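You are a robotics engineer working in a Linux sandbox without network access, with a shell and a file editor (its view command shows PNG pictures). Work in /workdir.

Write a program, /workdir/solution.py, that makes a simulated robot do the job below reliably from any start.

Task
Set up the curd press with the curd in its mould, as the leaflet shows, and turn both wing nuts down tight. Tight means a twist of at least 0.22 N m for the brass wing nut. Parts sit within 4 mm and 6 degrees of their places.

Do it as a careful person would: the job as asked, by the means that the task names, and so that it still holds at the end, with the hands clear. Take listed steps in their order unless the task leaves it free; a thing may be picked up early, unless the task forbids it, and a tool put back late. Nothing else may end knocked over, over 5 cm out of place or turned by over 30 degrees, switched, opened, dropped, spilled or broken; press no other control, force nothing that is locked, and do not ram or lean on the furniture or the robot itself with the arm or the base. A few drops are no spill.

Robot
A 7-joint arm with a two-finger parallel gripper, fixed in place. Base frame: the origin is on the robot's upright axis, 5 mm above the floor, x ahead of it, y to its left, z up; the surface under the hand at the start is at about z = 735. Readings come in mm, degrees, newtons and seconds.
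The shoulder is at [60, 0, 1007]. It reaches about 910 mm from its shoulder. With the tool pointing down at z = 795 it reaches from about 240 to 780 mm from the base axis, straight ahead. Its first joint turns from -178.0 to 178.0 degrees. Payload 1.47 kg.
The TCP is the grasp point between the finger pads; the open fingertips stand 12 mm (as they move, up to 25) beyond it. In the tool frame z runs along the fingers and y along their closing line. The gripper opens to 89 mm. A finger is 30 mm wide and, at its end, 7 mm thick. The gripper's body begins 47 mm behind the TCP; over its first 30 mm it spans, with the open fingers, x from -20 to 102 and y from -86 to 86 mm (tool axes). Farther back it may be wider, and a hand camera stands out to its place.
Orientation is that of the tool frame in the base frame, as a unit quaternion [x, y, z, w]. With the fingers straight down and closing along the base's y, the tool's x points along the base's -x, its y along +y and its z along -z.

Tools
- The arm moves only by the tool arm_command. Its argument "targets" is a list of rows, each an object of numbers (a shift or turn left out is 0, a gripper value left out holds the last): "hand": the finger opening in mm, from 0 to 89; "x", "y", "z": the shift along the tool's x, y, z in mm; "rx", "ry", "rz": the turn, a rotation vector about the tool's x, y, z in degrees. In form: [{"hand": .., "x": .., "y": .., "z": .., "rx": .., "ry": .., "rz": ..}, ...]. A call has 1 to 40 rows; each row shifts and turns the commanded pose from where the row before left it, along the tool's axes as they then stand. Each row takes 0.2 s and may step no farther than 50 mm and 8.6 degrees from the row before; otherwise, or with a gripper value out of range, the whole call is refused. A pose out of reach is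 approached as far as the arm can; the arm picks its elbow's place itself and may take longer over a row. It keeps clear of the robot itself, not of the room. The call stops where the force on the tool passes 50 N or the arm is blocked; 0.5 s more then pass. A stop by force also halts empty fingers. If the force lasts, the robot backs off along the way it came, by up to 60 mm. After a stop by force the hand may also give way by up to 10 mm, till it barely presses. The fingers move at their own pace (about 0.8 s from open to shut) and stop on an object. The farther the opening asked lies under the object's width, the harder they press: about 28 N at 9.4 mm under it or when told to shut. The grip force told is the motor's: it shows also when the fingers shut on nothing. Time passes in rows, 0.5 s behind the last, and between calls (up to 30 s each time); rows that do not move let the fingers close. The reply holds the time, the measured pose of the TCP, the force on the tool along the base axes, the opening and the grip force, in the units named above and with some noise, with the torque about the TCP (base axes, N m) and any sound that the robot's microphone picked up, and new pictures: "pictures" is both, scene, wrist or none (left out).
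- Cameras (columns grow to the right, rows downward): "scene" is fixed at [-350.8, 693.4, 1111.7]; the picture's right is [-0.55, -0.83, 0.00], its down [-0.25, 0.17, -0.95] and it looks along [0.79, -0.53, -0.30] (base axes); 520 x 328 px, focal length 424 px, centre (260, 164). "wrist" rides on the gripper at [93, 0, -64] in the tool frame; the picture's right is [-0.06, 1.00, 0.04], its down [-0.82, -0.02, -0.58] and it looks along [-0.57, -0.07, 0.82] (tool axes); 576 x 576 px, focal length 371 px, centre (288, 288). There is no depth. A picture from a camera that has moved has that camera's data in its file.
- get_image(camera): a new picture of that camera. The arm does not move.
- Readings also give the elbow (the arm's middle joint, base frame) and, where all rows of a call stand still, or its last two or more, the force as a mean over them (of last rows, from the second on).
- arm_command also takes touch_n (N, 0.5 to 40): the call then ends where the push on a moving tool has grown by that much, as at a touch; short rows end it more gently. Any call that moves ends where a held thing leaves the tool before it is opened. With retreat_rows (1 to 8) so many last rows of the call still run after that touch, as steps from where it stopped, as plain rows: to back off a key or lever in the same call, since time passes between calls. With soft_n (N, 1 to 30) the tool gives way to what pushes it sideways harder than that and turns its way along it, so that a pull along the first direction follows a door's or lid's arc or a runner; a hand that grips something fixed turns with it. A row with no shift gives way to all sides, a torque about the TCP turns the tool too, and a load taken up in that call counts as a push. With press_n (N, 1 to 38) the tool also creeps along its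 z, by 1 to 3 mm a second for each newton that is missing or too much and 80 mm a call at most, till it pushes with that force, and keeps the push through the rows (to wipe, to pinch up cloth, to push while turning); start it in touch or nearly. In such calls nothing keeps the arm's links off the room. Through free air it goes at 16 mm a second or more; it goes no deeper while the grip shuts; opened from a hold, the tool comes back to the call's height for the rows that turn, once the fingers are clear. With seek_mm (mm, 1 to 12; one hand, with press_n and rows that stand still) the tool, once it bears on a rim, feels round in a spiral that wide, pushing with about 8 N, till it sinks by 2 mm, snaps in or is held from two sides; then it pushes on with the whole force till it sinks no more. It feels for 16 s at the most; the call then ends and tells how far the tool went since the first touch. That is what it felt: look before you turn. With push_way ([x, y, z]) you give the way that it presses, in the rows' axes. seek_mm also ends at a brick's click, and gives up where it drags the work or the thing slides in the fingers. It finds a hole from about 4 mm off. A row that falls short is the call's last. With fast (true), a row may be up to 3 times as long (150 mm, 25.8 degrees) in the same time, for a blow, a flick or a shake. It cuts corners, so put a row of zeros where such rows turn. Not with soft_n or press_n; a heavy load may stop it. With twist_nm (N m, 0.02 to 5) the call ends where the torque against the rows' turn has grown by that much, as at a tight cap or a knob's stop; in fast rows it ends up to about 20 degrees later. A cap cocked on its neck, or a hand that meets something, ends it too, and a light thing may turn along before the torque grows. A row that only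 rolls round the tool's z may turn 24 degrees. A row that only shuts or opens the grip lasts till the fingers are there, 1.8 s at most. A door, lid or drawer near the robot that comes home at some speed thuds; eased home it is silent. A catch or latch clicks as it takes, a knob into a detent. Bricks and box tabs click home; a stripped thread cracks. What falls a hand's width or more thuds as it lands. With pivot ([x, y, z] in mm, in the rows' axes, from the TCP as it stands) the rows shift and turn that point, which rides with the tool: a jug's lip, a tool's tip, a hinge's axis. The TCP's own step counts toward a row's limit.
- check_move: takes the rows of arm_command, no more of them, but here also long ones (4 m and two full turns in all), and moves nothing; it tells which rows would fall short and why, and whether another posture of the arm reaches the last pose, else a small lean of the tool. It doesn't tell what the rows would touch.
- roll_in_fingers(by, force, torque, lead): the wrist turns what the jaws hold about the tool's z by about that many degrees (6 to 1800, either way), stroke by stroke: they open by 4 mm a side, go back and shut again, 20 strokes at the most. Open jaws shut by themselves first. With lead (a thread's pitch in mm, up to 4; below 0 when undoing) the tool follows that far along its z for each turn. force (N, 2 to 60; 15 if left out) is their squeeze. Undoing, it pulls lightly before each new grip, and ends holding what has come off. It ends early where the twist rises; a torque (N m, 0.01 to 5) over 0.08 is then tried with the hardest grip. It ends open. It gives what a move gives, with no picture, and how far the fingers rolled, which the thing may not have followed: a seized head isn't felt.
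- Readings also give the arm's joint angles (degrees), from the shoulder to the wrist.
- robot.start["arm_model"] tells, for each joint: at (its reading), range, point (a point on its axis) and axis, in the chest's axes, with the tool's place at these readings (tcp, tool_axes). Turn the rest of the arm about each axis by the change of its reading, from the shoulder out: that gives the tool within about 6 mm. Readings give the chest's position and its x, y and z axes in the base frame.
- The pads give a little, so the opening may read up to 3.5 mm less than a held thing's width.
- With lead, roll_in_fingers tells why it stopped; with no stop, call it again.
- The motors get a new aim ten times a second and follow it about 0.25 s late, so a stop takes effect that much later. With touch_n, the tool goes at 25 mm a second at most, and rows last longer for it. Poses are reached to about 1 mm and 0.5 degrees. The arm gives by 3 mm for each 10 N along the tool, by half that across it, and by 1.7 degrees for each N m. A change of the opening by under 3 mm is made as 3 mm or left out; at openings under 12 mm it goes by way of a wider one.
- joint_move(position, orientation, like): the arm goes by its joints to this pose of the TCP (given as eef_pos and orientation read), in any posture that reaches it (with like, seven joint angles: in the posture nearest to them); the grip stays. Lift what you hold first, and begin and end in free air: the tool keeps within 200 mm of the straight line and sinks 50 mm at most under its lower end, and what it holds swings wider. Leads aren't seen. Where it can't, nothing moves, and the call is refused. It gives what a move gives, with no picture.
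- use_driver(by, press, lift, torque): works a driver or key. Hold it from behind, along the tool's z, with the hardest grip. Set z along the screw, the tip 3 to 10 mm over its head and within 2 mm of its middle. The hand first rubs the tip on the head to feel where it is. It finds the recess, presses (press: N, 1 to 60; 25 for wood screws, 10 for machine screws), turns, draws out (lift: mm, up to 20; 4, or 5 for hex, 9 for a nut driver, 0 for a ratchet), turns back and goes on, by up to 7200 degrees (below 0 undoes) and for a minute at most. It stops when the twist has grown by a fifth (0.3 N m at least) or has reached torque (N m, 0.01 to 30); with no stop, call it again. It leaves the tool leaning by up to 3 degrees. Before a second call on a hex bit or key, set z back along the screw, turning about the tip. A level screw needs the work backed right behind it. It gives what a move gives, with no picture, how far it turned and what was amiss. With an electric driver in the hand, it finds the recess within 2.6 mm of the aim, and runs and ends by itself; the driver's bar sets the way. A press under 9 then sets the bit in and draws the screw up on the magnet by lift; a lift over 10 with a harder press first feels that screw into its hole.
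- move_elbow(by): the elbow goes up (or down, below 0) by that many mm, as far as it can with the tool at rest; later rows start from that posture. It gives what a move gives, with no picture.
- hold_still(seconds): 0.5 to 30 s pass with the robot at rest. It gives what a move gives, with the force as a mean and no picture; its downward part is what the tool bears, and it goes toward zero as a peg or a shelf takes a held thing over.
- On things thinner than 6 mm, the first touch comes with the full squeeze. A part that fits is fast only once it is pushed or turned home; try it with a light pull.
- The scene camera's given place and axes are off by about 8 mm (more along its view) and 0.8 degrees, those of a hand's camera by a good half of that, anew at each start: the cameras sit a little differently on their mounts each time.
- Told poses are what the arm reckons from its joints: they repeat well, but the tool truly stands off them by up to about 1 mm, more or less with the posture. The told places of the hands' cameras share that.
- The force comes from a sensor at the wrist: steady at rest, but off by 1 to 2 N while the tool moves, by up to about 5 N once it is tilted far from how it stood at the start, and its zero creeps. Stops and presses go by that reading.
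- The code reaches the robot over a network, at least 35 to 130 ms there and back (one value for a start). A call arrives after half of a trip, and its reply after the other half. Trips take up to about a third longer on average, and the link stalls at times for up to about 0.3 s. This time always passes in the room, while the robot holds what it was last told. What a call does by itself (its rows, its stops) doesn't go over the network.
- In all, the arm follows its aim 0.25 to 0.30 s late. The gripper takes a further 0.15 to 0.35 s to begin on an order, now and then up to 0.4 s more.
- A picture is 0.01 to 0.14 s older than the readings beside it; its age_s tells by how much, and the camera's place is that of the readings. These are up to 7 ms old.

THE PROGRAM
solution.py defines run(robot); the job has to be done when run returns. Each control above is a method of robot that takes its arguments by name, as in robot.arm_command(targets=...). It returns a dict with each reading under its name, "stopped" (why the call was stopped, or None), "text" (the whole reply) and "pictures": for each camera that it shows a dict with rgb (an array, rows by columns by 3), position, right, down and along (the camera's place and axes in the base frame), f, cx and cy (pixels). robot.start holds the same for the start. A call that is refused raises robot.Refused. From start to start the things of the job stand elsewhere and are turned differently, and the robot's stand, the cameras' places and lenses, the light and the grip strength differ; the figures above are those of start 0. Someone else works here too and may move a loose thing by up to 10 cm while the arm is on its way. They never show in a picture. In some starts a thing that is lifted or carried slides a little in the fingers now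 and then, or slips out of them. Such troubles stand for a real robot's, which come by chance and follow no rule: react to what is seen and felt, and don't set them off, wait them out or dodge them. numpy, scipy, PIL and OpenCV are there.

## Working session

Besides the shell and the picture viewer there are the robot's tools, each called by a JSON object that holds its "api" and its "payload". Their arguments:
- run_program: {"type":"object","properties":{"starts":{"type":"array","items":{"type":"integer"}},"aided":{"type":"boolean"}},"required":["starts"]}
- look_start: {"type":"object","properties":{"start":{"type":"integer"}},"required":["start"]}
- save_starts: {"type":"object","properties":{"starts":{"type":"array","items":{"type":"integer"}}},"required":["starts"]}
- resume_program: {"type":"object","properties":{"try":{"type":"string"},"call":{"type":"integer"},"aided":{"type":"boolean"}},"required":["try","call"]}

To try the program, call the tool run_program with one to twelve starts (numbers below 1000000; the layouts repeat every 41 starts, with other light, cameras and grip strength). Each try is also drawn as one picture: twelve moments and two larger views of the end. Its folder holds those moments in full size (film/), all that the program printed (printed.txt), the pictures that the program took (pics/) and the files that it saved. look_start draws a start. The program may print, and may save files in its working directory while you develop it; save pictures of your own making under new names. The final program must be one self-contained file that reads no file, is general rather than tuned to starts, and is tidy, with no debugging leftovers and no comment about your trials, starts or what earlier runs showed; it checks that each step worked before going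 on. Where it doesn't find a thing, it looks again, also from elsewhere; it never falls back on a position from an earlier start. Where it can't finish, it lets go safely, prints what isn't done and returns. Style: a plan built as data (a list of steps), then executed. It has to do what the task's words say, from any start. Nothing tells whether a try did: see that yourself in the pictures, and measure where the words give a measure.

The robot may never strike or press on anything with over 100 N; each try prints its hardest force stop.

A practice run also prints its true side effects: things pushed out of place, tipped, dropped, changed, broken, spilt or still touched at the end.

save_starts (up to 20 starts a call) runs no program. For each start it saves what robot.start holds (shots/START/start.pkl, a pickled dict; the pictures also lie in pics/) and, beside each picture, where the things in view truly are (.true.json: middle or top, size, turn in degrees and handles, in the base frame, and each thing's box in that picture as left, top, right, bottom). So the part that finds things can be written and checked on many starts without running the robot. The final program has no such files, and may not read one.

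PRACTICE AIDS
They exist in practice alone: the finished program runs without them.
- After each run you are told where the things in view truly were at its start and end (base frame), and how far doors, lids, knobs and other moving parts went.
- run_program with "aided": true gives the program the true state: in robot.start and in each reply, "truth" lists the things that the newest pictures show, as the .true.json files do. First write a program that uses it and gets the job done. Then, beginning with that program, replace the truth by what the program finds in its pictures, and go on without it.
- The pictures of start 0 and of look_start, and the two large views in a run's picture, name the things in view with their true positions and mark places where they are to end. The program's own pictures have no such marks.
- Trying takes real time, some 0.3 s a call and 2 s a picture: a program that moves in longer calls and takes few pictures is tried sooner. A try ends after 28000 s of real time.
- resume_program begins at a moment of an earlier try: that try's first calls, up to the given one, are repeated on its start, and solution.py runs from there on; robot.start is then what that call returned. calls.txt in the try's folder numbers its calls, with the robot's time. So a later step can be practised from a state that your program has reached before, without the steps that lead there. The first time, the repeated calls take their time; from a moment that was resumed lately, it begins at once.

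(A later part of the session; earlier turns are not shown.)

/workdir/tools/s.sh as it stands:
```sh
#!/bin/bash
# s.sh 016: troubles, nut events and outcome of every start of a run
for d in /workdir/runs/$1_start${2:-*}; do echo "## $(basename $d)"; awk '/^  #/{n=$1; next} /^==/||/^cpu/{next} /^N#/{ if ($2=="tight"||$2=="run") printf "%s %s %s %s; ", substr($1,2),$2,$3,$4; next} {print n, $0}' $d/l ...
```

{"api": "run_program", "payload": {"starts": [3,5,6,7,8,9,10,11,12,13,24,26], "aided": true}}

```text
start 3: the program ran to its end; ended at 1752 s after 744 calls; force stops 0; side effects: none; picture: runs/017_start3/film.png
truly, at the start (base frame, mm): curd press base middle [530.0, -6.0, 846.0], turned -61.0 degrees; steel drip dish middle [412.0, 217.0, 749.0], turned -93.0 degrees; white mould middle [361.0, 346.0, 772.0], turned -87.0 degrees; round curd middle [619.0, 350.0, 759.0], turned -27.0 degrees; blue follower disc middle [386.0, 473.0, 757.0], turned 98.0 degrees; wooden pusher block middle [628.0, -152.0, 762.0], turned -173.0 degrees; pressure bar middle [678.0, -338.0, 747.0], turned -17.0 degrees; black spacer middle [493.0, -276.0, 747.0], turned -30.0 degrees; black spacer middle [550.0, -374.0, 747.0], turned 116.0 degrees; brass wing nut middle [537.0, -461.0, 746.0], turned -57.0 degrees; brass wing nut middle [592.0, -255.0, 746.0], turned 141.0 degrees; small slate board middle [510.0, 409.0, 740.0], turned -53.0 degrees; leaflet middle [792.0, 85.0, 879.0], turned -75.0 degrees
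truly, at the end (base frame, mm): curd press base middle [530.0, -6.0, 846.0], turned -61.0 degrees; steel drip dish middle [529.0, -4.0, 792.0], turned -108.0 degrees; white mould middle [529.0, -5.0, 820.0], turned -163.0 degrees; blue follower disc middle [529.0, -4.0, 854.0], turned 31.0 degrees; wooden pusher block middle [530.0, -4.0, 871.0], turned -139.0 degrees; pressure bar middle [531.0, -5.0, 906.0], turned -61.0 degrees; black spacer middle [486.0, 75.0, 926.0], turned -1.0 degrees; black spacer middle [574.0, -86.0, 924.0], turned 133.0 degrees; brass wing nut middle [485.0, 75.0, 948.0], turned 59.0 degrees; brass wing nut middle [574.0, -86.0, 946.0], turned 152.0 degrees; leaflet middle [792.0, 85.0, 879.0], turned -75.0 degrees
truly, parts that move: pod machine lid turns from 0 (shut) to 95 (open) degrees: -0 at the start, -0 to -0 on the way, -0 at the end; baking counter top first drawer slides from 0 (shut) to 435 (open) mm: 0 at the start, 0 to 0 on the way, 0 at the end; baking counter second first drawer slides from 0 (shut) to 435 (open) mm: 0 at the start, 0 to 0 on the way, 0 at the end

start 5: the program ran to its end; ended at 706 s after 341 calls; force stops 0; side effects: none; picture: runs/017_start5/film.png
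truly, at the start (base frame, mm): curd press base middle [587.0, 167.0, 829.0], turned -90.0 degrees; steel drip dish middle [449.0, 359.0, 745.0], turned -74.0 degrees; white mould middle [441.0, 494.0, 766.0], turned -57.0 degrees; round curd middle [678.0, 480.0, 755.0], turned -178.0 degrees; blue follower disc middle [406.0, 588.0, 753.0], turned -168.0 degrees; wooden pusher block middle [566.0, -137.0, 757.0], turned 107.0 degrees; pressure bar middle [672.0, -202.0, 744.0], turned 37.0 degrees; black spacer middle [659.0, -94.0, 744.0], turned -112.0 degrees; black spacer middle [464.0, 44.0, 744.0], turned -21.0 degrees; brass wing nut middle [707.0, -4.0, 743.0], turned -179.0 degrees; brass wing nut middle [661.0, -307.0, 743.0], turned -78.0 degrees; small slate board middle [553.0, 480.0, 738.0], turned -89.0 degrees
truly, at the end (base frame, mm): curd press base middle [587.0, 167.0, 829.0], turned -90.0 degrees; steel drip dish middle [587.0, 168.0, 783.0], turned -55.0 degrees; white mould middle [588.0, 168.0, 807.0], turned -59.0 degrees; blue follower disc middle [588.0, 169.0, 836.0], turned -173.0 degrees; wooden pusher block middle [562.0, -48.0, 755.0], turned -142.0 degrees; pressure bar middle [672.0, -202.0, 744.0], turned 37.0 degrees; black spacer middle [659.0, -94.0, 744.0], turned -112.0 degrees; black spacer middle [464.0, 44.0, 744.0], turned -21.0 degrees; brass wing nut middle [661.0, -307.0, 743.0], turned -78.0 degrees; leaflet middle [842.0, 176.0, 878.0], turned -81.0 degrees; yellow mug middle [632.0, -489.0, 954.0], turned -99.0 degrees

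start 6: the program ran to its end; ended at 1637 s after 662 calls; force stops 0; side effects: none; picture: runs/017_start6/film.png
truly, at the start (base frame, mm): curd press base middle [430.0, 373.0, 828.0], turned -33.0 degrees; steel drip dish middle [196.0, 524.0, 744.0], turned -35.0 degrees; white mould middle [693.0, 229.0, 765.0], turned -62.0 degrees; round curd middle [236.0, 692.0, 759.0], turned -137.0 degrees; blue follower disc middle [84.0, 693.0, 752.0], turned 128.0 degrees; wooden pusher block middle [98.0, 568.0, 755.0], turned 148.0 degrees; pressure bar middle [614.0, 183.0, 742.0], turned 150.0 degrees; black spacer middle [544.0, 117.0, 742.0], turned 117.0 degrees; black spacer middle [533.0, 452.0, 742.0], turned -71.0 degrees; brass wing nut middle [593.0, 307.0, 742.0], turned -172.0 degrees; brass wing nut middle [636.0, 62.0, 742.0], turned 24.0 degrees; small slate board middle [253.0, 705.0, 737.0], turned -23.0 degrees
truly, at the end (base frame, mm): curd press base middle [430.0, 372.0, 828.0], turned -33.0 degrees; steel drip dish middle [431.0, 372.0, 781.0], turned -47.0 degrees; white mould middle [431.0, 372.0, 805.0], turned -74.0 degrees; blue follower disc middle [430.0, 372.0, 835.0], turned 48.0 degrees; wooden pusher block middle [431.0, 371.0, 849.0], turned 66.0 degrees; pressure bar middle [430.0, 372.0, 879.0], turned 147.0 degrees; black spacer middle [496.0, 328.0, 896.0], turned 112.0 degrees; black spacer middle [363.0, 416.0, 896.0], turned 121.0 degrees; brass wing nut middle [496.0, 329.0, 915.0], turned -107.0 degrees; brass wing nut middle [363.0, 416.0, 915.0], turned -1.0 degrees; leaflet middle [577.0, 588.0, 868.0], turned -39.0 degrees

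start 7: the program ran to its end; ended at 1687 s after 632 calls; force stops 0; side effects: none; picture: runs/017_start7/film.png
truly, at the start (base frame, mm): curd press base middle [543.0, 254.0, 839.0], turned 21.0 degrees; steel drip dish middle [394.0, 423.0, 750.0], turned 60.0 degrees; white mould middle [207.0, 503.0, 771.0], turned 102.0 degrees; round curd middle [279.0, 588.0, 760.0], turned -49.0 degrees; blue follower disc middle [133.0, 636.0, 758.0], turned -131.0 degrees; wooden pusher block middle [649.0, -42.0, 762.0], turned 39.0 degrees; pressure bar middle [800.0, 135.0, 748.0], turned 1.0 degrees; black spacer middle [600.0, 130.0, 748.0], turned 54.0 degrees; black spacer middle [695.0, 64.0, 748.0], turned 42.0 degrees; brass wing nut middle [793.0, -50.0, 747.0], turned 44.0 degrees; brass wing nut middle [646.0, 85.0, 747.0], turned -134.0 degrees; small slate board middle [279.0, 691.0, 742.0], turned -65.0 degrees
truly, at the end (base frame, mm): curd press base middle [542.0, 253.0, 839.0], turned 21.0 degrees; steel drip dish middle [541.0, 253.0, 789.0], turned 113.0 degrees; white mould middle [541.0, 254.0, 814.0], turned 84.0 degrees; blue follower disc middle [542.0, 254.0, 845.0], turned -151.0 degrees; wooden pusher block middle [542.0, 254.0, 861.0], turned 113.0 degrees; pressure bar middle [543.0, 254.0, 893.0], turned 20.0 degrees; black spacer middle [464.0, 225.0, 912.0], turned 179.0 degrees; black spacer middle [621.0, 283.0, 909.0], turned 127.0 degrees; brass wing nut middle [621.0, 283.0, 930.0], turned 102.0 degrees; brass wing nut middle [464.0, 224.0, 932.0], turned 56.0 degrees; leaflet middle [665.0, 545.0, 861.0], turned -47.0 degrees
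truly, parts that move: baking counter top first drawer slides from 0 (shut) to 435 (open) mm: 0 at the start, 0 to 0 on the way, 0 at the end; baking counter second first drawer slides from 0 (shut) to 435 (open) mm: 0 at the start, 0 to 0 on the way, 0 at the end

start 8: the program ran to its end; ended at 1698 s after 642 calls; force stops 0; side effects: press nut1 was turned back after it was tightened; picture: runs/017_start8/film.png
truly, at the start (base frame, mm): curd press base middle [300.0, 302.0, 836.0], turned -26.0 degrees; steel drip dish middle [94.0, 415.0, 746.0], turned 123.0 degrees; white mould middle [-5.0, 612.0, 768.0], turned -49.0 degrees; round curd middle [196.0, 510.0, 756.0], turned -49.0 degrees; blue follower disc middle [624.0, 99.0, 754.0], turned 4.0 degrees; wooden pusher block middle [-32.0, 438.0, 758.0], turned 43.0 degrees; pressure bar middle [638.0, 250.0, 744.0], turned -119.0 degrees; black spacer middle [565.0, 231.0, 744.0], turned 61.0 degrees; black spacer middle [760.0, 200.0, 744.0], turned 137.0 degrees; brass wing nut middle [473.0, 234.0, 743.0], turned 20.0 degrees; brass wing nut middle [434.0, 178.0, 743.0], turned 59.0 degrees
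truly, at the end (base frame, mm): curd press base middle [299.0, 301.0, 836.0], turned -26.0 degrees; steel drip dish middle [300.0, 301.0, 785.0], turned 105.0 degrees; white mould middle [300.0, 301.0, 811.0], turned -128.0 degrees; blue follower disc middle [300.0, 301.0, 843.0], turned 56.0 degrees; wooden pusher block middle [300.0, 301.0, 859.0], turned -41.0 degrees; pressure bar middle [299.0, 301.0, 891.0], turned 154.0 degrees; black spacer middle [375.0, 264.0, 911.0], turned 57.0 degrees; black spacer middle [222.0, 338.0, 907.0], turned -17.0 degrees; brass wing nut middle [223.0, 338.0, 928.0], turned 179.0 degrees; brass wing nut middle [376.0, 263.0, 931.0], turned -101.0 degrees; leaflet middle [495.0, 548.0, 866.0], turned -28.0 degrees
truly, parts that move: baking counter top first drawer slides from 0 (shut) to 435 (open) mm: 0 at the start, 0 to 0 on the way, 0 at the end

start 9: the program ran to its end; ended at 1404 s after 603 calls; force stops 0; side effects: none; picture: runs/017_start9/film.png
truly, at the start (base frame, mm): curd press base middle [375.0, 351.0, 835.0], turned -45.0 degrees; steel drip dish middle [147.0, 438.0, 749.0], turned -37.0 degrees; white mould middle [7.0, 545.0, 770.0], turned -25.0 degrees; round curd middle [250.0, 541.0, 759.0], turned 113.0 degrees; blue follower disc middle [486.0, 146.0, 757.0], turned 41.0 degrees; wooden pusher block middle [-46.0, 615.0, 760.0], turned 25.0 degrees; pressure bar middle [718.0, 177.0, 747.0], turned 158.0 degrees; black spacer middle [633.0, 90.0, 747.0], turned -131.0 degrees; black spacer middle [544.0, 107.0, 747.0], turned 69.0 degrees; brass wing nut middle [609.0, 344.0, 747.0], turned 66.0 degrees; brass wing nut middle [506.0, 246.0, 747.0], turned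 159.0 degrees
truly, at the end (base frame, mm): curd press base middle [374.0, 350.0, 835.0], turned -45.0 degrees; steel drip dish middle [373.0, 352.0, 787.0], turned 113.0 degrees; white mould middle [374.0, 352.0, 812.0], turned -20.0 degrees; blue follower disc middle [373.0, 352.0, 842.0], turned 134.0 degrees; wooden pusher block middle [374.0, 351.0, 857.0], turned 14.0 degrees; pressure bar middle [375.0, 351.0, 887.0], turned 135.0 degrees; black spacer middle [318.0, 408.0, 905.0], turned -42.0 degrees; black spacer middle [431.0, 294.0, 903.0], turned 55.0 degrees; brass wing nut middle [431.0, 293.0, 923.0], turned 164.0 degrees; brass wing nut middle [317.0, 408.0, 925.0], turned 174.0 degrees; leaflet middle [496.0, 603.0, 872.0], turned -37.0 degrees

start 10: the program ran to its end; ended at 568 s after 269 calls; force stops 0; side effects: none; picture: runs/017_start10/film.png
truly, at the start (base frame, mm): curd press base middle [505.0, 253.0, 837.0], turned 112.0 degrees; steel drip dish middle [272.0, 373.0, 749.0], turned -51.0 degrees; white mould middle [666.0, 120.0, 770.0], turned -18.0 degrees; round curd middle [233.0, 618.0, 759.0], turned 59.0 degrees; blue follower disc middle [160.0, 476.0, 757.0], turned 67.0 degrees; wooden pusher block middle [394.0, 474.0, 761.0], turned -43.0 degrees; pressure bar middle [798.0, 52.0, 747.0], turned 69.0 degrees; black spacer middle [687.0, 218.0, 747.0], turned 14.0 degrees; black spacer middle [748.0, -161.0, 747.0], turned 154.0 degrees; brass wing nut middle [727.0, -83.0, 747.0], turned 98.0 degrees; brass wing nut middle [654.0, -48.0, 747.0], turned 79.0 degrees; yellow mug middle [848.0, -306.0, 957.0], turned -103.0 degrees
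truly, at the end (base frame, mm): curd press base middle [505.0, 253.0, 837.0], turned 112.0 degrees; steel drip dish middle [504.0, 254.0, 788.0], turned -93.0 degrees; white mould middle [505.0, 254.0, 813.0], turned 78.0 degrees; blue follower disc middle [506.0, 254.0, 844.0], turned 68.0 degrees; wooden pusher block middle [505.0, 254.0, 860.0], turned -29.0 degrees; pressure bar middle [506.0, 254.0, 891.0], turned 112.0 degrees; black spacer middle [536.0, 176.0, 909.0], turned 125.0 degrees; black spacer middle [748.0, -161.0, 747.0], turned 154.0 degrees; brass wing nut middle [727.0, -83.0, 747.0], turned 98.0 degrees; brass wing nut middle [654.0, -48.0, 747.0], turned 79.0 degrees; leaflet middle [723.0, 408.0, 870.0], turned -50.0 degrees
truly, parts that move: baking counter top first drawer slides from 0 (shut) to 435 (open) mm: 0 at the start, 0 to 0 on the way, 0 at the end

start 11: the program ran to its end; ended at 1722 s after 716 calls; force stops 0; side effects: none; picture: runs/017_start11/film.png
truly, at the start (base frame, mm): curd press base middle [387.0, 401.0, 846.0], turned -149.0 degrees; steel drip dish middle [160.0, 629.0, 756.0], turned 106.0 degrees; white mould middle [359.0, 607.0, 778.0], turned 66.0 degrees; round curd middle [284.0, 696.0, 771.0], turned 177.0 degrees; blue follower disc middle [523.0, 26.0, 764.0], turned -11.0 degrees; wooden pusher block middle [387.0, 777.0, 768.0], turned 175.0 degrees; pressure bar middle [547.0, 134.0, 754.0], turned -61.0 degrees; black spacer middle [569.0, 342.0, 754.0], turned 56.0 degrees; black spacer middle [656.0, 195.0, 754.0], turned -87.0 degrees; brass wing nut middle [398.0, 212.0, 753.0], turned -93.0 degrees; brass wing nut middle [720.0, 100.0, 753.0], turned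 -32.0 degrees; leaflet middle [653.0, 516.0, 867.0], turned -57.0 degrees
truly, at the end (base frame, mm): curd press base middle [387.0, 400.0, 846.0], turned -149.0 degrees; steel drip dish middle [389.0, 401.0, 795.0], turned 137.0 degrees; white mould middle [388.0, 401.0, 821.0], turned 88.0 degrees; blue follower disc middle [388.0, 401.0, 853.0], turned 32.0 degrees; wooden pusher block middle [388.0, 401.0, 869.0], turned 179.0 degrees; pressure bar middle [388.0, 400.0, 901.0], turned 31.0 degrees; black spacer middle [459.0, 444.0, 920.0], turned 45.0 degrees; black spacer middle [315.0, 356.0, 917.0], turned -25.0 degrees; brass wing nut middle [314.0, 356.0, 938.0], turned 37.0 degrees; brass wing nut middle [460.0, 444.0, 941.0], turned 163.0 degrees; leaflet middle [653.0, 516.0, 867.0], turned -57.0 degrees; small slate board middle [298.0, 704.0, 747.0], turned -72.0 degrees
truly, parts that move: baking counter top first drawer slides from 0 (shut) to 435 (open) mm: 0 at the start, 0 to 0 on the way, 0 at the end

start 12: the program ran to its end; ended at 1551 s after 625 calls; force stops 0; side effects: none; picture: runs/017_start12/film.png
truly, at the start (base frame, mm): curd press base middle [446.0, -1.0, 854.0], turned -87.0 degrees; steel drip dish middle [364.0, 213.0, 757.0], turned 17.0 degrees; white mould middle [329.0, 351.0, 780.0], turned -129.0 degrees; round curd middle [476.0, 250.0, 768.0], turned -39.0 degrees; blue follower disc middle [335.0, 474.0, 765.0], turned -86.0 degrees; wooden pusher block middle [602.0, 120.0, 770.0], turned -10.0 degrees; pressure bar middle [574.0, -301.0, 755.0], turned -21.0 degrees; black spacer middle [409.0, -250.0, 755.0], turned 12.0 degrees; black spacer middle [607.0, 4.0, 755.0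], turned 88.0 degrees; brass wing nut middle [433.0, -191.0, 754.0], turned -169.0 degrees; brass wing nut middle [590.0, -153.0, 754.0], turned -120.0 degrees; leaflet middle [753.0, 102.0, 876.0], turned -80.0 degrees
truly, at the end (base frame, mm): curd press base middle [446.0, 0.0, 854.0], turned -87.0 degrees; steel drip dish middle [447.0, 0.0, 799.0], turned -9.0 degrees; white mould middle [446.0, 0.0, 827.0], turned 133.0 degrees; blue follower disc middle [447.0, 0.0, 862.0], turned 168.0 degrees; wooden pusher block middle [447.0, 0.0, 879.0], turned 140.0 degrees; pressure bar middle [446.0, -1.0, 913.0], turned -87.0 degrees; black spacer middle [450.0, -92.0, 933.0], turned 72.0 degrees; black spacer middle [442.0, 91.0, 933.0], turned 11.0 degrees; brass wing nut middle [441.0, 91.0, 955.0], turned 72.0 degrees; brass wing nut middle [451.0, -92.0, 955.0], turned -42.0 degrees; leaflet middle [753.0, 102.0, 876.0], turned -80.0 degrees

start 13: the program ran to its end; ended at 1507 s after 627 calls; force stops 0; side effects: none; picture: runs/017_start13/film.png
truly, at the start (base frame, mm): curd press base middle [462.0, 325.0, 848.0], turned 139.0 degrees; steel drip dish middle [166.0, 398.0, 754.0], turned -141.0 degrees; white mould middle [268.0, 482.0, 776.0], turned 28.0 degrees; round curd middle [62.0, 468.0, 764.0], turned 80.0 degrees; blue follower disc middle [189.0, 655.0, 768.0], turned -49.0 degrees; wooden pusher block middle [486.0, 120.0, 766.0], turned -164.0 degrees; pressure bar middle [710.0, 155.0, 751.0], turned 109.0 degrees; black spacer middle [604.0, 202.0, 751.0], turned -47.0 degrees; black spacer middle [653.0, 42.0, 751.0], turned 62.0 degrees; brass wing nut middle [598.0, 75.0, 751.0], turned -111.0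 degrees; brass wing nut middle [357.0, 221.0, 751.0], turned -107.0 degrees
truly, at the end (base frame, mm): curd press base middle [461.0, 325.0, 848.0], turned 138.0 degrees; steel drip dish middle [462.0, 324.0, 795.0], turned 171.0 degrees; white mould middle [461.0, 324.0, 822.0], turned -28.0 degrees; blue follower disc middle [462.0, 324.0, 855.0], turned -137.0 degrees; wooden pusher block middle [461.0, 323.0, 871.0], turned 136.0 degrees; pressure bar middle [461.0, 325.0, 905.0], turned 138.0 degrees; black spacer middle [396.0, 383.0, 923.0], turned 51.0 degrees; black spacer middle [527.0, 265.0, 923.0], turned 97.0 degrees; brass wing nut middle [527.0, 266.0, 945.0], turned -10.0 degrees; brass wing nut middle [395.0, 384.0, 945.0], turned 47.0 degrees; leaflet middle [574.0, 541.0, 871.0], turned -41.0 degrees

start 24: the program ran to its end; ended at 810 s after 425 calls; force stops 0; side effects: press pusher on the floor; picture: runs/017_start24/film.png
truly, at the start (base frame, mm): curd press base middle [385.0, 274.0, 833.0], turned -150.0 degrees; steel drip dish middle [215.0, 391.0, 743.0], turned -46.0 degrees; white mould middle [149.0, 536.0, 765.0], turned 106.0 degrees; round curd middle [222.0, 652.0, 753.0], turned -171.0 degrees; blue follower disc middle [109.0, 629.0, 751.0], turned -28.0 degrees; wooden pusher block middle [550.0, 101.0, 755.0], turned -23.0 degrees; pressure bar middle [632.0, 47.0, 741.0], turned 31.0 degrees; black spacer middle [512.0, -80.0, 741.0], turned -106.0 degrees; black spacer middle [666.0, 2.0, 741.0], turned 13.0 degrees; brass wing nut middle [452.0, 174.0, 740.0], turned 89.0 degrees; brass wing nut middle [585.0, -87.0, 740.0], turned 51.0 degrees; leaflet middle [600.0, 428.0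, 872.0], turned -58.0 degrees
truly, at the end (base frame, mm): curd press base middle [385.0, 274.0, 833.0], turned -150.0 degrees; steel drip dish middle [385.0, 273.0, 782.0], turned -114.0 degrees; white mould middle [385.0, 274.0, 808.0], turned 104.0 degrees; blue follower disc middle [385.0, 275.0, 840.0], turned -46.0 degrees; pressure bar middle [632.0, 47.0, 741.0], turned 31.0 degrees; black spacer middle [512.0, -80.0, 741.0], turned -106.0 degrees; black spacer middle [666.0, 2.0, 741.0], turned 13.0 degrees; brass wing nut middle [585.0, -87.0, 740.0], turned 51.0 degrees; yellow mug middle [730.0, -409.0, 950.0], turned -85.0 degrees
truly, parts that move: pod machine lid turns from 0 (shut) to 95 (open) degrees: -0 at the start, -0 to -0 on the way, -0 at the end

start 26: the program did not end by itself; ended at 56 s after 29 calls; force stops 0; side effects: none; picture: runs/017_start26/film.png
truly, at the start (base frame, mm): curd press base middle [413.0, 312.0, 843.0], turned -19.0 degrees; steel drip dish middle [215.0, 415.0, 758.0], turned -24.0 degrees; white mould middle [67.0, 425.0, 779.0], turned -7.0 degrees; round curd middle [264.0, 540.0, 774.0], turned 69.0 degrees; blue follower disc middle [600.0, 110.0, 766.0], turned 156.0 degrees; wooden pusher block middle [0.0, 457.0, 770.0], turned -174.0 degrees; pressure bar middle [724.0, 228.0, 756.0], turned 30.0 degrees; black spacer middle [705.0, 55.0, 757.0], turned -42.0 degrees; black spacer middle [831.0, 31.0, 757.0], turned -48.0 degrees; brass wing nut middle [873.0, 141.0, 756.0], turned 34.0 degrees; brass wing nut middle [604.0, 266.0, 756.0], turned -144.0 degrees
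truly, at the end (base frame, mm): curd press base middle [413.0, 312.0, 843.0], turned -19.0 degrees; steel drip dish middle [215.0, 415.0, 758.0], turned -24.0 degrees; white mould middle [67.0, 425.0, 779.0], turned -7.0 degrees; round curd middle [264.0, 540.0, 774.0], turned 69.0 degrees; blue follower disc middle [600.0, 110.0, 766.0], turned 156.0 degrees; wooden pusher block middle [0.0, 457.0, 770.0], turned -174.0 degrees; pressure bar middle [724.0, 228.0, 756.0], turned 30.0 degrees; black spacer middle [705.0, 55.0, 757.0], turned -42.0 degrees; black spacer middle [831.0, 31.0, 757.0], turned -48.0 degrees; brass wing nut middle [873.0, 141.0, 756.0], turned 34.0 degrees; brass wing nut middle [604.0, 266.0, 756.0], turned -144.0 degrees; small slate board middle [234.0, 579.0, 751.0], turned -29.0 degrees
```

```bash
cd /workdir; tools/s.sh 017 | sed -E 's/#[0-9]+ (run down|tight) //g' | cut -c1-150 | grep -v "^#[0-9]*  "; tail -3 runs/017_start26/log.txt | cut -c1-200; cat runs/017_start26/printed.txt | tail -5; tail -8 runs/017_start10/log.txt | cut -c1-160
```

```text
## 017_start10
#233 second spacer: spacer wasn't taken: it isn't where it was
#254 second spacer: spacer wasn't taken: fingers have no way to it
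#269 CRASH Traceback (most recent call last):
#269 ValueError: operands could not be broadcast together with shapes (4,1) (420,228) 
#269 
## 017_start11
#127 lay follower on curd: follower wasn't taken: fingers didn't get round it
#157 lay follower on curd: follower wasn't taken: fingers didn't get round it
#291 second spacer: spacer wasn't taken: fingers didn't shut on its width
2304; 1429; 1663 0.43; 2508 0.55; 1670 0.46; 2516 0.46; #716 DONE
## 017_start12
#105 curd in mould: curd slipped out of fingers
2304; 2304; 2446 0.62; 2479 0.43; 2454 0.45; 2488 0.51; #625 DONE
## 017_start13
#215 second spacer: spacer wasn't taken: it isn't where it was
#241 second spacer: spacer wasn't taken: it isn't where it was
2304; 2304; 2516 0.58; 2493 0.61; 2524 0.5; 2501 0.46; #627 DONE
## 017_start24
#93 curd in mould: curd slipped out of fingers
#173 set pusher block over knob: pusher block slipped out of fingers
#223 set pusher block over knob: pusher block is nowhere to be seen
#273 set pusher block over knob: pusher block is nowhere to be seen
#323 set pusher block over knob: pusher block is nowhere to be seen
#373 set pusher block over knob: pusher block is nowhere to be seen
#423 set pusher block over knob: pusher block is nowhere to be seen
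#425 Not done: set pusher block over knob; slide bar over rods; first spacer; second spacer; first nut; run first nut down; second nut; run second nut
## 017_start26
## 017_start3
#98 curd in mould: curd slipped out of fingers
#193 set pusher block over knob: pusher block didn't come to rest on its seat
#273 first spacer: spacer wasn't taken: fingers didn't get round it
2304; #517 second nut: nut slipped out of fingers
1795; 1856 0.44; 2482 0.43; 1873 0.46; 2489 0.43; #744 DONE
## 017_start5
#169 set pusher block over knob: pusher block slipped out of fingers
#195 set pusher block over knob: pusher block wasn't taken: it isn't where it was
#235 set pusher block over knob: pusher block didn't come to rest on its seat
#263 set pusher block over knob: pusher block wasn't taken: it isn't where it was
#289 set pusher block over knob: pusher block wasn't taken: it isn't where it was
#339 set pusher block over knob: pusher block wasn't taken: fingers didn't shut on its width
#341 Not done: set pusher block over knob; slide bar over rods; first spacer; second spacer; first nut; run first nut down; second nut; run second nut
## 017_start6
#191 slide bar over rods: pressure bar slipped out of fingers
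#299 first nut: nut slipped out of fingers
2304; 2304; 2861 0.43; 2596 0.45; 2869 0.46; 2605 0.46; #662 DONE
## 017_start7
#37 drip dish in ring: drip dish wasn't taken: it isn't where it was
2304; 2304; 3334 0.46; 2659 0.47; 3343 0.56; 2666 0.46; #632 DONE
## 017_start8
2304; 2304; 3243 0.51; #540 tighten first nut: fingers didn't shut on nut's hub
#560 tighten first nut: fingers didn't shut on nut's hub
#580 tighten first nut: fingers didn't shut on nut's hub
#600 tighten first nut: fingers didn't shut on nut's hub
#620 tighten first nut: fingers didn't shut on nut's hub
#640 tighten first nut: fingers didn't shut on nut's hub
#642 Not done: tighten first nut; try second nut again; try first nut again
## 017_start9
#47 drip dish in ring: drip dish slipped out of fingers
2304; 1762; 1839 0.43; 2504 0.56; 1852 0.46; 2512 0.44; #603 DONE
  #27 a t39.7 [409.2, 315.8, 1034.8] F [0.18, -0.41, 0.33] Tz 0.0 gap 88.8 0.0 [42, -1, 0, 107, 0, 73, -150] {'pictures': 'wrist'}  
N#27 base 0.8730654716491699 press base [412.2 311.8 765.8] foot 12.2 tilt 0 s 0.930 ERR [-0.8 -0.2 -0.8] yaw -0.2 truetilt 0
  #28 a t52.0 [409.3, 315.8, 1034.8] F [0.19, -0.41, 0.26] Tz 0.0 gap 20.0 0.1 [42, -1, 0, 107, 0, 73, -150]   
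    for thing in self.candidates(shape, rest, views, masks):
                 ~~~~~~~~~~~~~~~^^^^^^^^^^^^^^^^^^^^^^^^^^^
  File "solution.py", line 683, in candidates
    shown = np.float32(covered * coloured * (norm(grid[..., :2]) < 1060))
                       ~~~~~~~~~~~~~~~~~~~^~~~~~~~~~~~~~~~~~~~~~~~~~~~~~
ValueError: operands could not be broadcast together with shapes (4,1) (420,228) 

cpu 30.277783827
```

```bash
cd /workdir && wc -l src/*.py && ls tries 2>/dev/null | tail -20; ls
```

```text
  109 src/1_geometry.py
   78 src/2_kit.py
  313 src/3_vision.py
  242 src/4_scene.py
  125 src/5_arm.py
  202 src/6_planning.py
  233 src/7_handling.py
  319 src/8_job.py
 1621 total
dev
log.txt
notes.pkl
pics
runs
shots
solution.py
src
start0
tools
```

```bash
cd /workdir && cat src/8_job.py
```

```text
# ---------------------------------------------------------------- the job

TIGHT = 0.45  # N m, with a margin over what the task asks
BEARING = 0.12  # N m; a nut that runs free takes less
WIDE_SEARCH = (32, 32, 24, 24, 16, 16, 8, 4)
ATTEMPTS = 6


@dataclass(frozen=True)
class Seat:
    """Where a part goes, in the base's frame and at nominal size."""
    shape: Shape
    height: float
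    entry: float  # how far over its seat it meets what guides it
    x: float = 0.0
    guide: Shape = BASE  # the part that centres it
    play: float = 0.8  # how far it may be aimed off that part's middle
    tolerance: float = 3.0  # how far off it may be seen to sit


@dataclass
class Thread:
    """How the hand turns a nut: in strokes of half a turn, all from the same heading."""
    nut: Thing
    start: np.ndarray  # the tool at the start of a stroke, in the base's frame
    rolled: float = 0.0  # how far this stroke has got
    turned: float = 0.0  # in all


class Job(Handler):
    """The steps of the plan. Each one raises Trouble unless it is seen or felt to have worked."""

    def __init__(self, robot):
        super().__init__(robot)
        self.attempt = 0  # how often the present step has failed
        self.seated, self.threads = {}, {}  # by seat

    # finding the work

    def survey(self):
        arm, scene = self.arm, self.scene
        scene.base, scene.loose = None, []
        self.rise(max(0, scene.level + 350 - arm.tool[2, 3]))
        views = self.sweep(self.attempt)
        scene.learn_tint(views)
        scene.find_table(views)
        scene.base = self.spot_base(views)
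        near = self.circle_base()
        points = calibrate(scene.camera, views + near)
        scene.refine(scene.base, views + near, [20, 20, 20, 0, 0, 10, 10], reaches=WIDE_SEARCH)
        scene.refine(scene.base, near, [5, 5, 5, 0, 0, 2, 2])
        note(self, f"base {scene.match(scene.base, near)}", scene.base)
        if scene.match(scene.base, near) < 0.5:
            raise Trouble("the press base is not to be seen")
        scene.table[2, 3] = scene.base.foot
        scene.find_table(views)
        scene.find_furniture(views + near, points)
        scene.take_stock(views + near)
        scene.find_bare_places(views + near)
        self.feel_table()

    def spot_base(self, views):
        bases = self.scene.candidates(BASE, 0, views, [view.clear for view in views])
        if not bases:
            raise Trouble("the press base is not to be seen")
        return bases[0]

    def circle_base(self):
        """Pictures of the base from all round, with the wrist alone turning."""
        middle = origin(self.scene.base.pose)
        over = self.space().over(shift(*middle) @ hand_pose(self.linkage.bearing(middle)), 300)
        if over is None:
            raise Trouble("the press base is out of reach")
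        return [self.look_from(over @ turn(z=-roll)) for roll in range(-150, 151, 60)]

    def feel_table(self):
        self.arm.fingers(20)
        space = self.space()
        poses = [shift(*place + tip_reach(20) * UP) @ hand_pose(heading)
                 for place in free_places(self.linkage, self.scene, 20)[self.attempt % 3:][:1]
                 for heading in range(0, 360, 30)]
        if not poses:
            raise Trouble("no bare place is to be seen on the table")
        pose = max(poses, key=lambda pose: space.descent(pose, HOVER)[0])
        self.travel(raised(pose, HOVER))
        left = 8 + self.lower(raised(pose, 8))
        if left < 10:
            left = self.lower(pose, 8, 0.5, force=2.5)
        note(self, f"table felt {left:.2f} level {self.scene.level:.2f} loose {len(self.scene.loose)}")
        self.rise(HOVER)
        if abs(left) > 4:
            raise Trouble("the table isn't felt where it was seen")
        self.scene.table[2, 3] += left

    def check_press(self, view):
        load = [apply(view.tool, solid) for solid in self.held.solids] if self.held else []
        if self.scene.offset(self.scene.base, view, load) > 8:
            raise Trouble("the press isn't where it was")

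    def relocate_press(self):
        """Measure the press anew; look for it all over if it has gone from its place."""
        scene, base = self.scene, self.scene.base
        self.arm.fingers(89)
        for lost in (False, True):
            if lost:
                scene.move_press(self.spot_base(self.sweep(self.attempt)).pose)
            views, pose = self.circle_base(), base.pose
            for reaches in (WIDE_SEARCH, (4, 2, 2)):
                pose, _ = fit(BASE, pose, base.scale, views, scene.masks(views, base),
                              [20, 20, 0, 0, 0, 10, 0], reaches=reaches)
            if (agreement(BASE, pose, base.scale, views, scene.masks(views, base)) or 0) > 0.45:
                scene.move_press(pose)
                note(self, "base", scene.base)
                return
        raise Trouble("the press base is not to be seen")

    # putting the press together

    def seat_pose(self, seat, play=np.inf):
        """The pose of a seat, or the nearest to it within some play of the part that guides."""
        pose = self.scene.base.pose @ shift(*np.array([seat.x, 0, seat.height]) * self.scene.scale)
        for thing in self.scene.fitted:
            if thing.shape is seat.guide:
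                off = pose[:2, 3] - thing.pose[:2, 3]
                pose[:2, 3] = thing.pose[:2, 3] + unit(off) * min(norm(off), play)
        return pose

    def mount(self, seat):
        """Fetch a part and put it on its seat."""
        arm, scene, shape = self.arm, self.scene, seat.shape
        self.fetch(shape)
        height, room = (ROD_TOP - seat.height) * scene.scale + 20, self.grasp.grip.room * 0.7
        pose = best_delivery(self.linkage, scene, self.held, self.seat_pose(seat, seat.play),
                             height, arm.gap + room, 180 * (shape is NUT))
        view = self.look_from(raised(pose, height))
        note(self, "over seat")
        self.check_press(view)
        thing = Thing(shape, pose @ self.held.pose, scene.scale)
        self.bring_home(seat, pose)
        if shape is NUT:
            felt = moved_to(pose, np.r_[arm.tool[:2, 3], pose[2, 3]])
            self.threads[seat] = Thread(thing, inverse(scene.base.pose) @ felt)
        self.let_go(room)
        scene.fitted.append(thing)
        self.seated[seat] = thing
        self.rise(max(height, 50))
        off = self.inspect(seat)
        if off > seat.tolerance + 0.4 * self.attempt and not seat.x and shape is not CURD:
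            scene.fitted.remove(thing)
            scene.loose.append(self.seated.pop(seat))
            raise Trouble(f"the {shape.name} isn't seen on its seat")

    def bring_home(self, seat, pose):
        """Lower the held part into what guides it, feeling for the way in where it catches."""
        arm, shape, entry = self.arm, seat.shape, seat.entry * self.scene.scale
        gate = raised(pose, entry + 8)
        if self.lower(gate) > 3:
            raise Trouble(f"the {shape.name} met something on its way down")
        arm.settle(gate, pictures="wrist")
        note(self, "gate")
        if shape is CURD:  # the fingers don't fit into the mould: it slides the rest of the way
            pose = raised(pose, entry + 3 - self.held.pose[2, 3] + tip_reach(arm.gap))
        left = self.lower(pose, 0 if shape in (CURD, SPACER) else 6, 1.5, 3)
        if left > 7 and shape is not CURD:
            note(self, f"caught {left:.1f}")
            arm.command([{"x": 0.0}] * 5, press_n=5, seek_mm=3)
            left = arm.tool[2, 3] - pose[2, 3]
        note(self, f"left {left:.1f}")
        if not (-10 if shape is SPACER else -4) < left < 7:  # a spacer may tip the bar
            raise Trouble(f"the {shape.name} didn't come to rest on its seat")

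    def inspect(self, seat):
        """Measure a part that was put on its seat from two sides. Gives how far it is off."""
        arm, scene, thing = self.arm, self.scene, self.seated[seat]
        arm.fingers(89, pictures="wrist")
        views = [arm.view] + [self.look_from(pose) for pose in self.opposite(thing.middle, arm.tool)]
        scene.refine(thing, views, [3, 3, 1, 0, 0, 10 * bool(thing.shape.period), 0])
        off = norm((origin(thing.pose) - origin(self.seat_pose(seat))) * (1, 1, 0.5))
        note(self, f"fitted off {off:.1f} match {scene.match(thing, views)} {scene.presence(thing, views)}", thing)
        return off if scene.match(thing, views) > 0.25 else np.inf

    # turning the nuts

    def stroke_pose(self, thread, more=0.0):
        """The tool on the nut's hub, when it has turned by so much more."""
        sunk = min(thread.turned + more, 8.5 * 360) / 360 * THREAD_PITCH * self.scene.scale
        return self.scene.base.pose @ thread.start @ shift(z=sunk) @ turn(z=thread.rolled + more)

    def open_past_wings(self):
        self.arm.fingers(WING_TIPS.width * self.scene.scale + 12)

    def shut_on_hub(self, thread):
        self.arm.settle(self.stroke_pose(thread))
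        self.arm.fingers(0)
        if not -3.5 < self.arm.gap - HUB.width * self.scene.scale < 8:
            raise Trouble("the fingers didn't shut on the wing nut's hub")

    def take_nut(self, thread):
        self.open_past_wings()
        self.travel(raised(self.stroke_pose(thread), 50))
        if self.lower(self.stroke_pose(thread)) > 3:
            raise Trouble("the fingers didn't get round the wing nut")
        self.shut_on_hub(thread)

    def ease_off(self, thread):
        """Open the fingers. If they bore on the wings, the next grip is taken short of them."""
        thread.rolled -= 8 * (self.arm.twist > 0.2)
        self.open_past_wings()

    def turn_nut(self, thread, angle, step, **options):
        rolled = self.arm.roll(angle, origin(self.stroke_pose(thread, angle)), step, **options)
        thread.rolled, thread.turned = thread.rolled + rolled, thread.turned + rolled

    def stroke(self, thread, angle, step, twist):
        """Turn on by an angle at most, with a new grip if due. True if the twist was reached."""
        arm = self.arm
        if thread.rolled > 175:
            self.ease_off(thread)
            thread.rolled -= 180
            arm.roll(-180, origin(self.stroke_pose(thread)), 20)
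            self.shut_on_hub(thread)
        self.turn_nut(thread, min(angle, 180 - thread.rolled, 36 * step), step,
                      twist_nm=float(np.clip(twist - arm.twist, 0.1, twist)))
        return "torque" in (arm.stopped or "")

    def withstands(self, thread, twist):
        """Whether the nut, urged on by single degrees, bears this twist with the arm at rest."""
        for _ in range(8):
            self.turn_nut(thread, 0.8, 1)
            if self.arm.twist > twist:
                return True
        return False

    def run_down(self, seat):
        """Spin a nut down to its spacer and no farther, so that it doesn't tip the bar."""
        thread, home = self.threads[seat], (THREAD_START - NUT_HOME) / THREAD_PITCH * 360
        self.take_nut(thread)
        for _ in range(40):
            left = home - thread.turned
            near = left < 900
            if left < 5 or self.stroke(thread, left, 3 if near else 15, BEARING) and near:
                note(self, f"run down {thread.turned:.0f}")
                self.ease_off(thread)
                return self.rise(50)
        raise Trouble("the wing nut doesn't run down its thread")

    def tighten(self, seat):
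        """Turn a nut, very slowly wherever it bears, till it withstands the twist."""
        arm, thread = self.arm, self.threads[seat]
        tight, bears = TIGHT - 0.03 * self.attempt, True
        self.take_nut(thread)
        for _ in range(80):
            if not bears:
                reached = self.stroke(thread, 180, 3, BEARING)
            elif reached := self.stroke(thread, 180, 0.5, tight):
                if self.withstands(thread, tight - 0.03):
                    note(self, f"tight {thread.turned:.0f} {arm.twist}")
                    self.ease_off(thread)
                    return self.rise(50)
            bears = reached or arm.twist > BEARING
            if arm.twist > 2 * BEARING:  # the press itself may be what turns
                self.check_press(arm.look())
        raise Trouble("the wing nut turns without getting tight")

    def withdraw(self):
        self.arm.fingers(89)
        self.come_clear()

    def recover(self):
        self.come_clear()
        if self.scene.places is not None:
            self.relocate_press()


FIRST_NUT, SECOND_NUT = (Seat(NUT, THREAD_START, 11, x) for x in (-ROD_X, ROD_X))
PLAN = [
    ("look the table over", Job.survey),
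    ("put the drip dish in the ring", Job.mount, Seat(DISH, 40, 6, tolerance=2.5)),
    ("stand the mould in the dish", Job.mount, Seat(MOULD, 44, 6, 0, DISH, play=2, tolerance=2)),
    ("put the curd in the mould", Job.mount, Seat(CURD, 48, 62, guide=MOULD)),
    ("lay the follower on the curd", Job.mount, Seat(FOLLOWER, 90, 20, guide=MOULD)),
    ("set the pusher block over the knob", Job.mount, Seat(BLOCK, 102, 26, guide=FOLLOWER)),
    ("slide the bar over the rods", Job.mount, Seat(BAR, 148, 55)),
    ("put on the first spacer", Job.mount, Seat(SPACER, 166.5, 36.5, -ROD_X)),
    ("put on the second spacer", Job.mount, Seat(SPACER, 166.5, 36.5, ROD_X)),
    ("put on the first wing nut", Job.mount, FIRST_NUT),
    ("run the first wing nut down", Job.run_down, FIRST_NUT),
    ("put on the second wing nut", Job.mount, SECOND_NUT),
    ("run the second wing nut down", Job.run_down, SECOND_NUT),
    ("tighten the second wing nut", Job.tighten, SECOND_NUT),
    ("tighten the first wing nut", Job.tighten, FIRST_NUT),
    ("try the second wing nut again", Job.tighten, SECOND_NUT),
    ("try the first wing nut again", Job.tighten, FIRST_NUT),
    ("take the hand away", Job.withdraw),
]


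def carry_out(job, failures, text, action, *arguments):
    """Do one step of the plan, trying again where it fails. True if it got done."""
    print("==", text)
    for job.attempt in range(ATTEMPTS):
        try:
            if job.attempt:
                job.recover()
            action(job, *arguments)
            return True
        except failures as failure:
            print(f"{text}: {failure}")
    return False


def run(robot):
    job, failures = Job(robot), (Trouble, robot.Refused)
    for number, step in enumerate(PLAN):
        if not carry_out(job, failures, *step):
            carry_out(job, failures, "let go", Job.withdraw)
            print("Not done:", "; ".join(text for text, *_ in PLAN[number:-1]))
            return
    print("The press is set up and both wing nuts are tight.")
```

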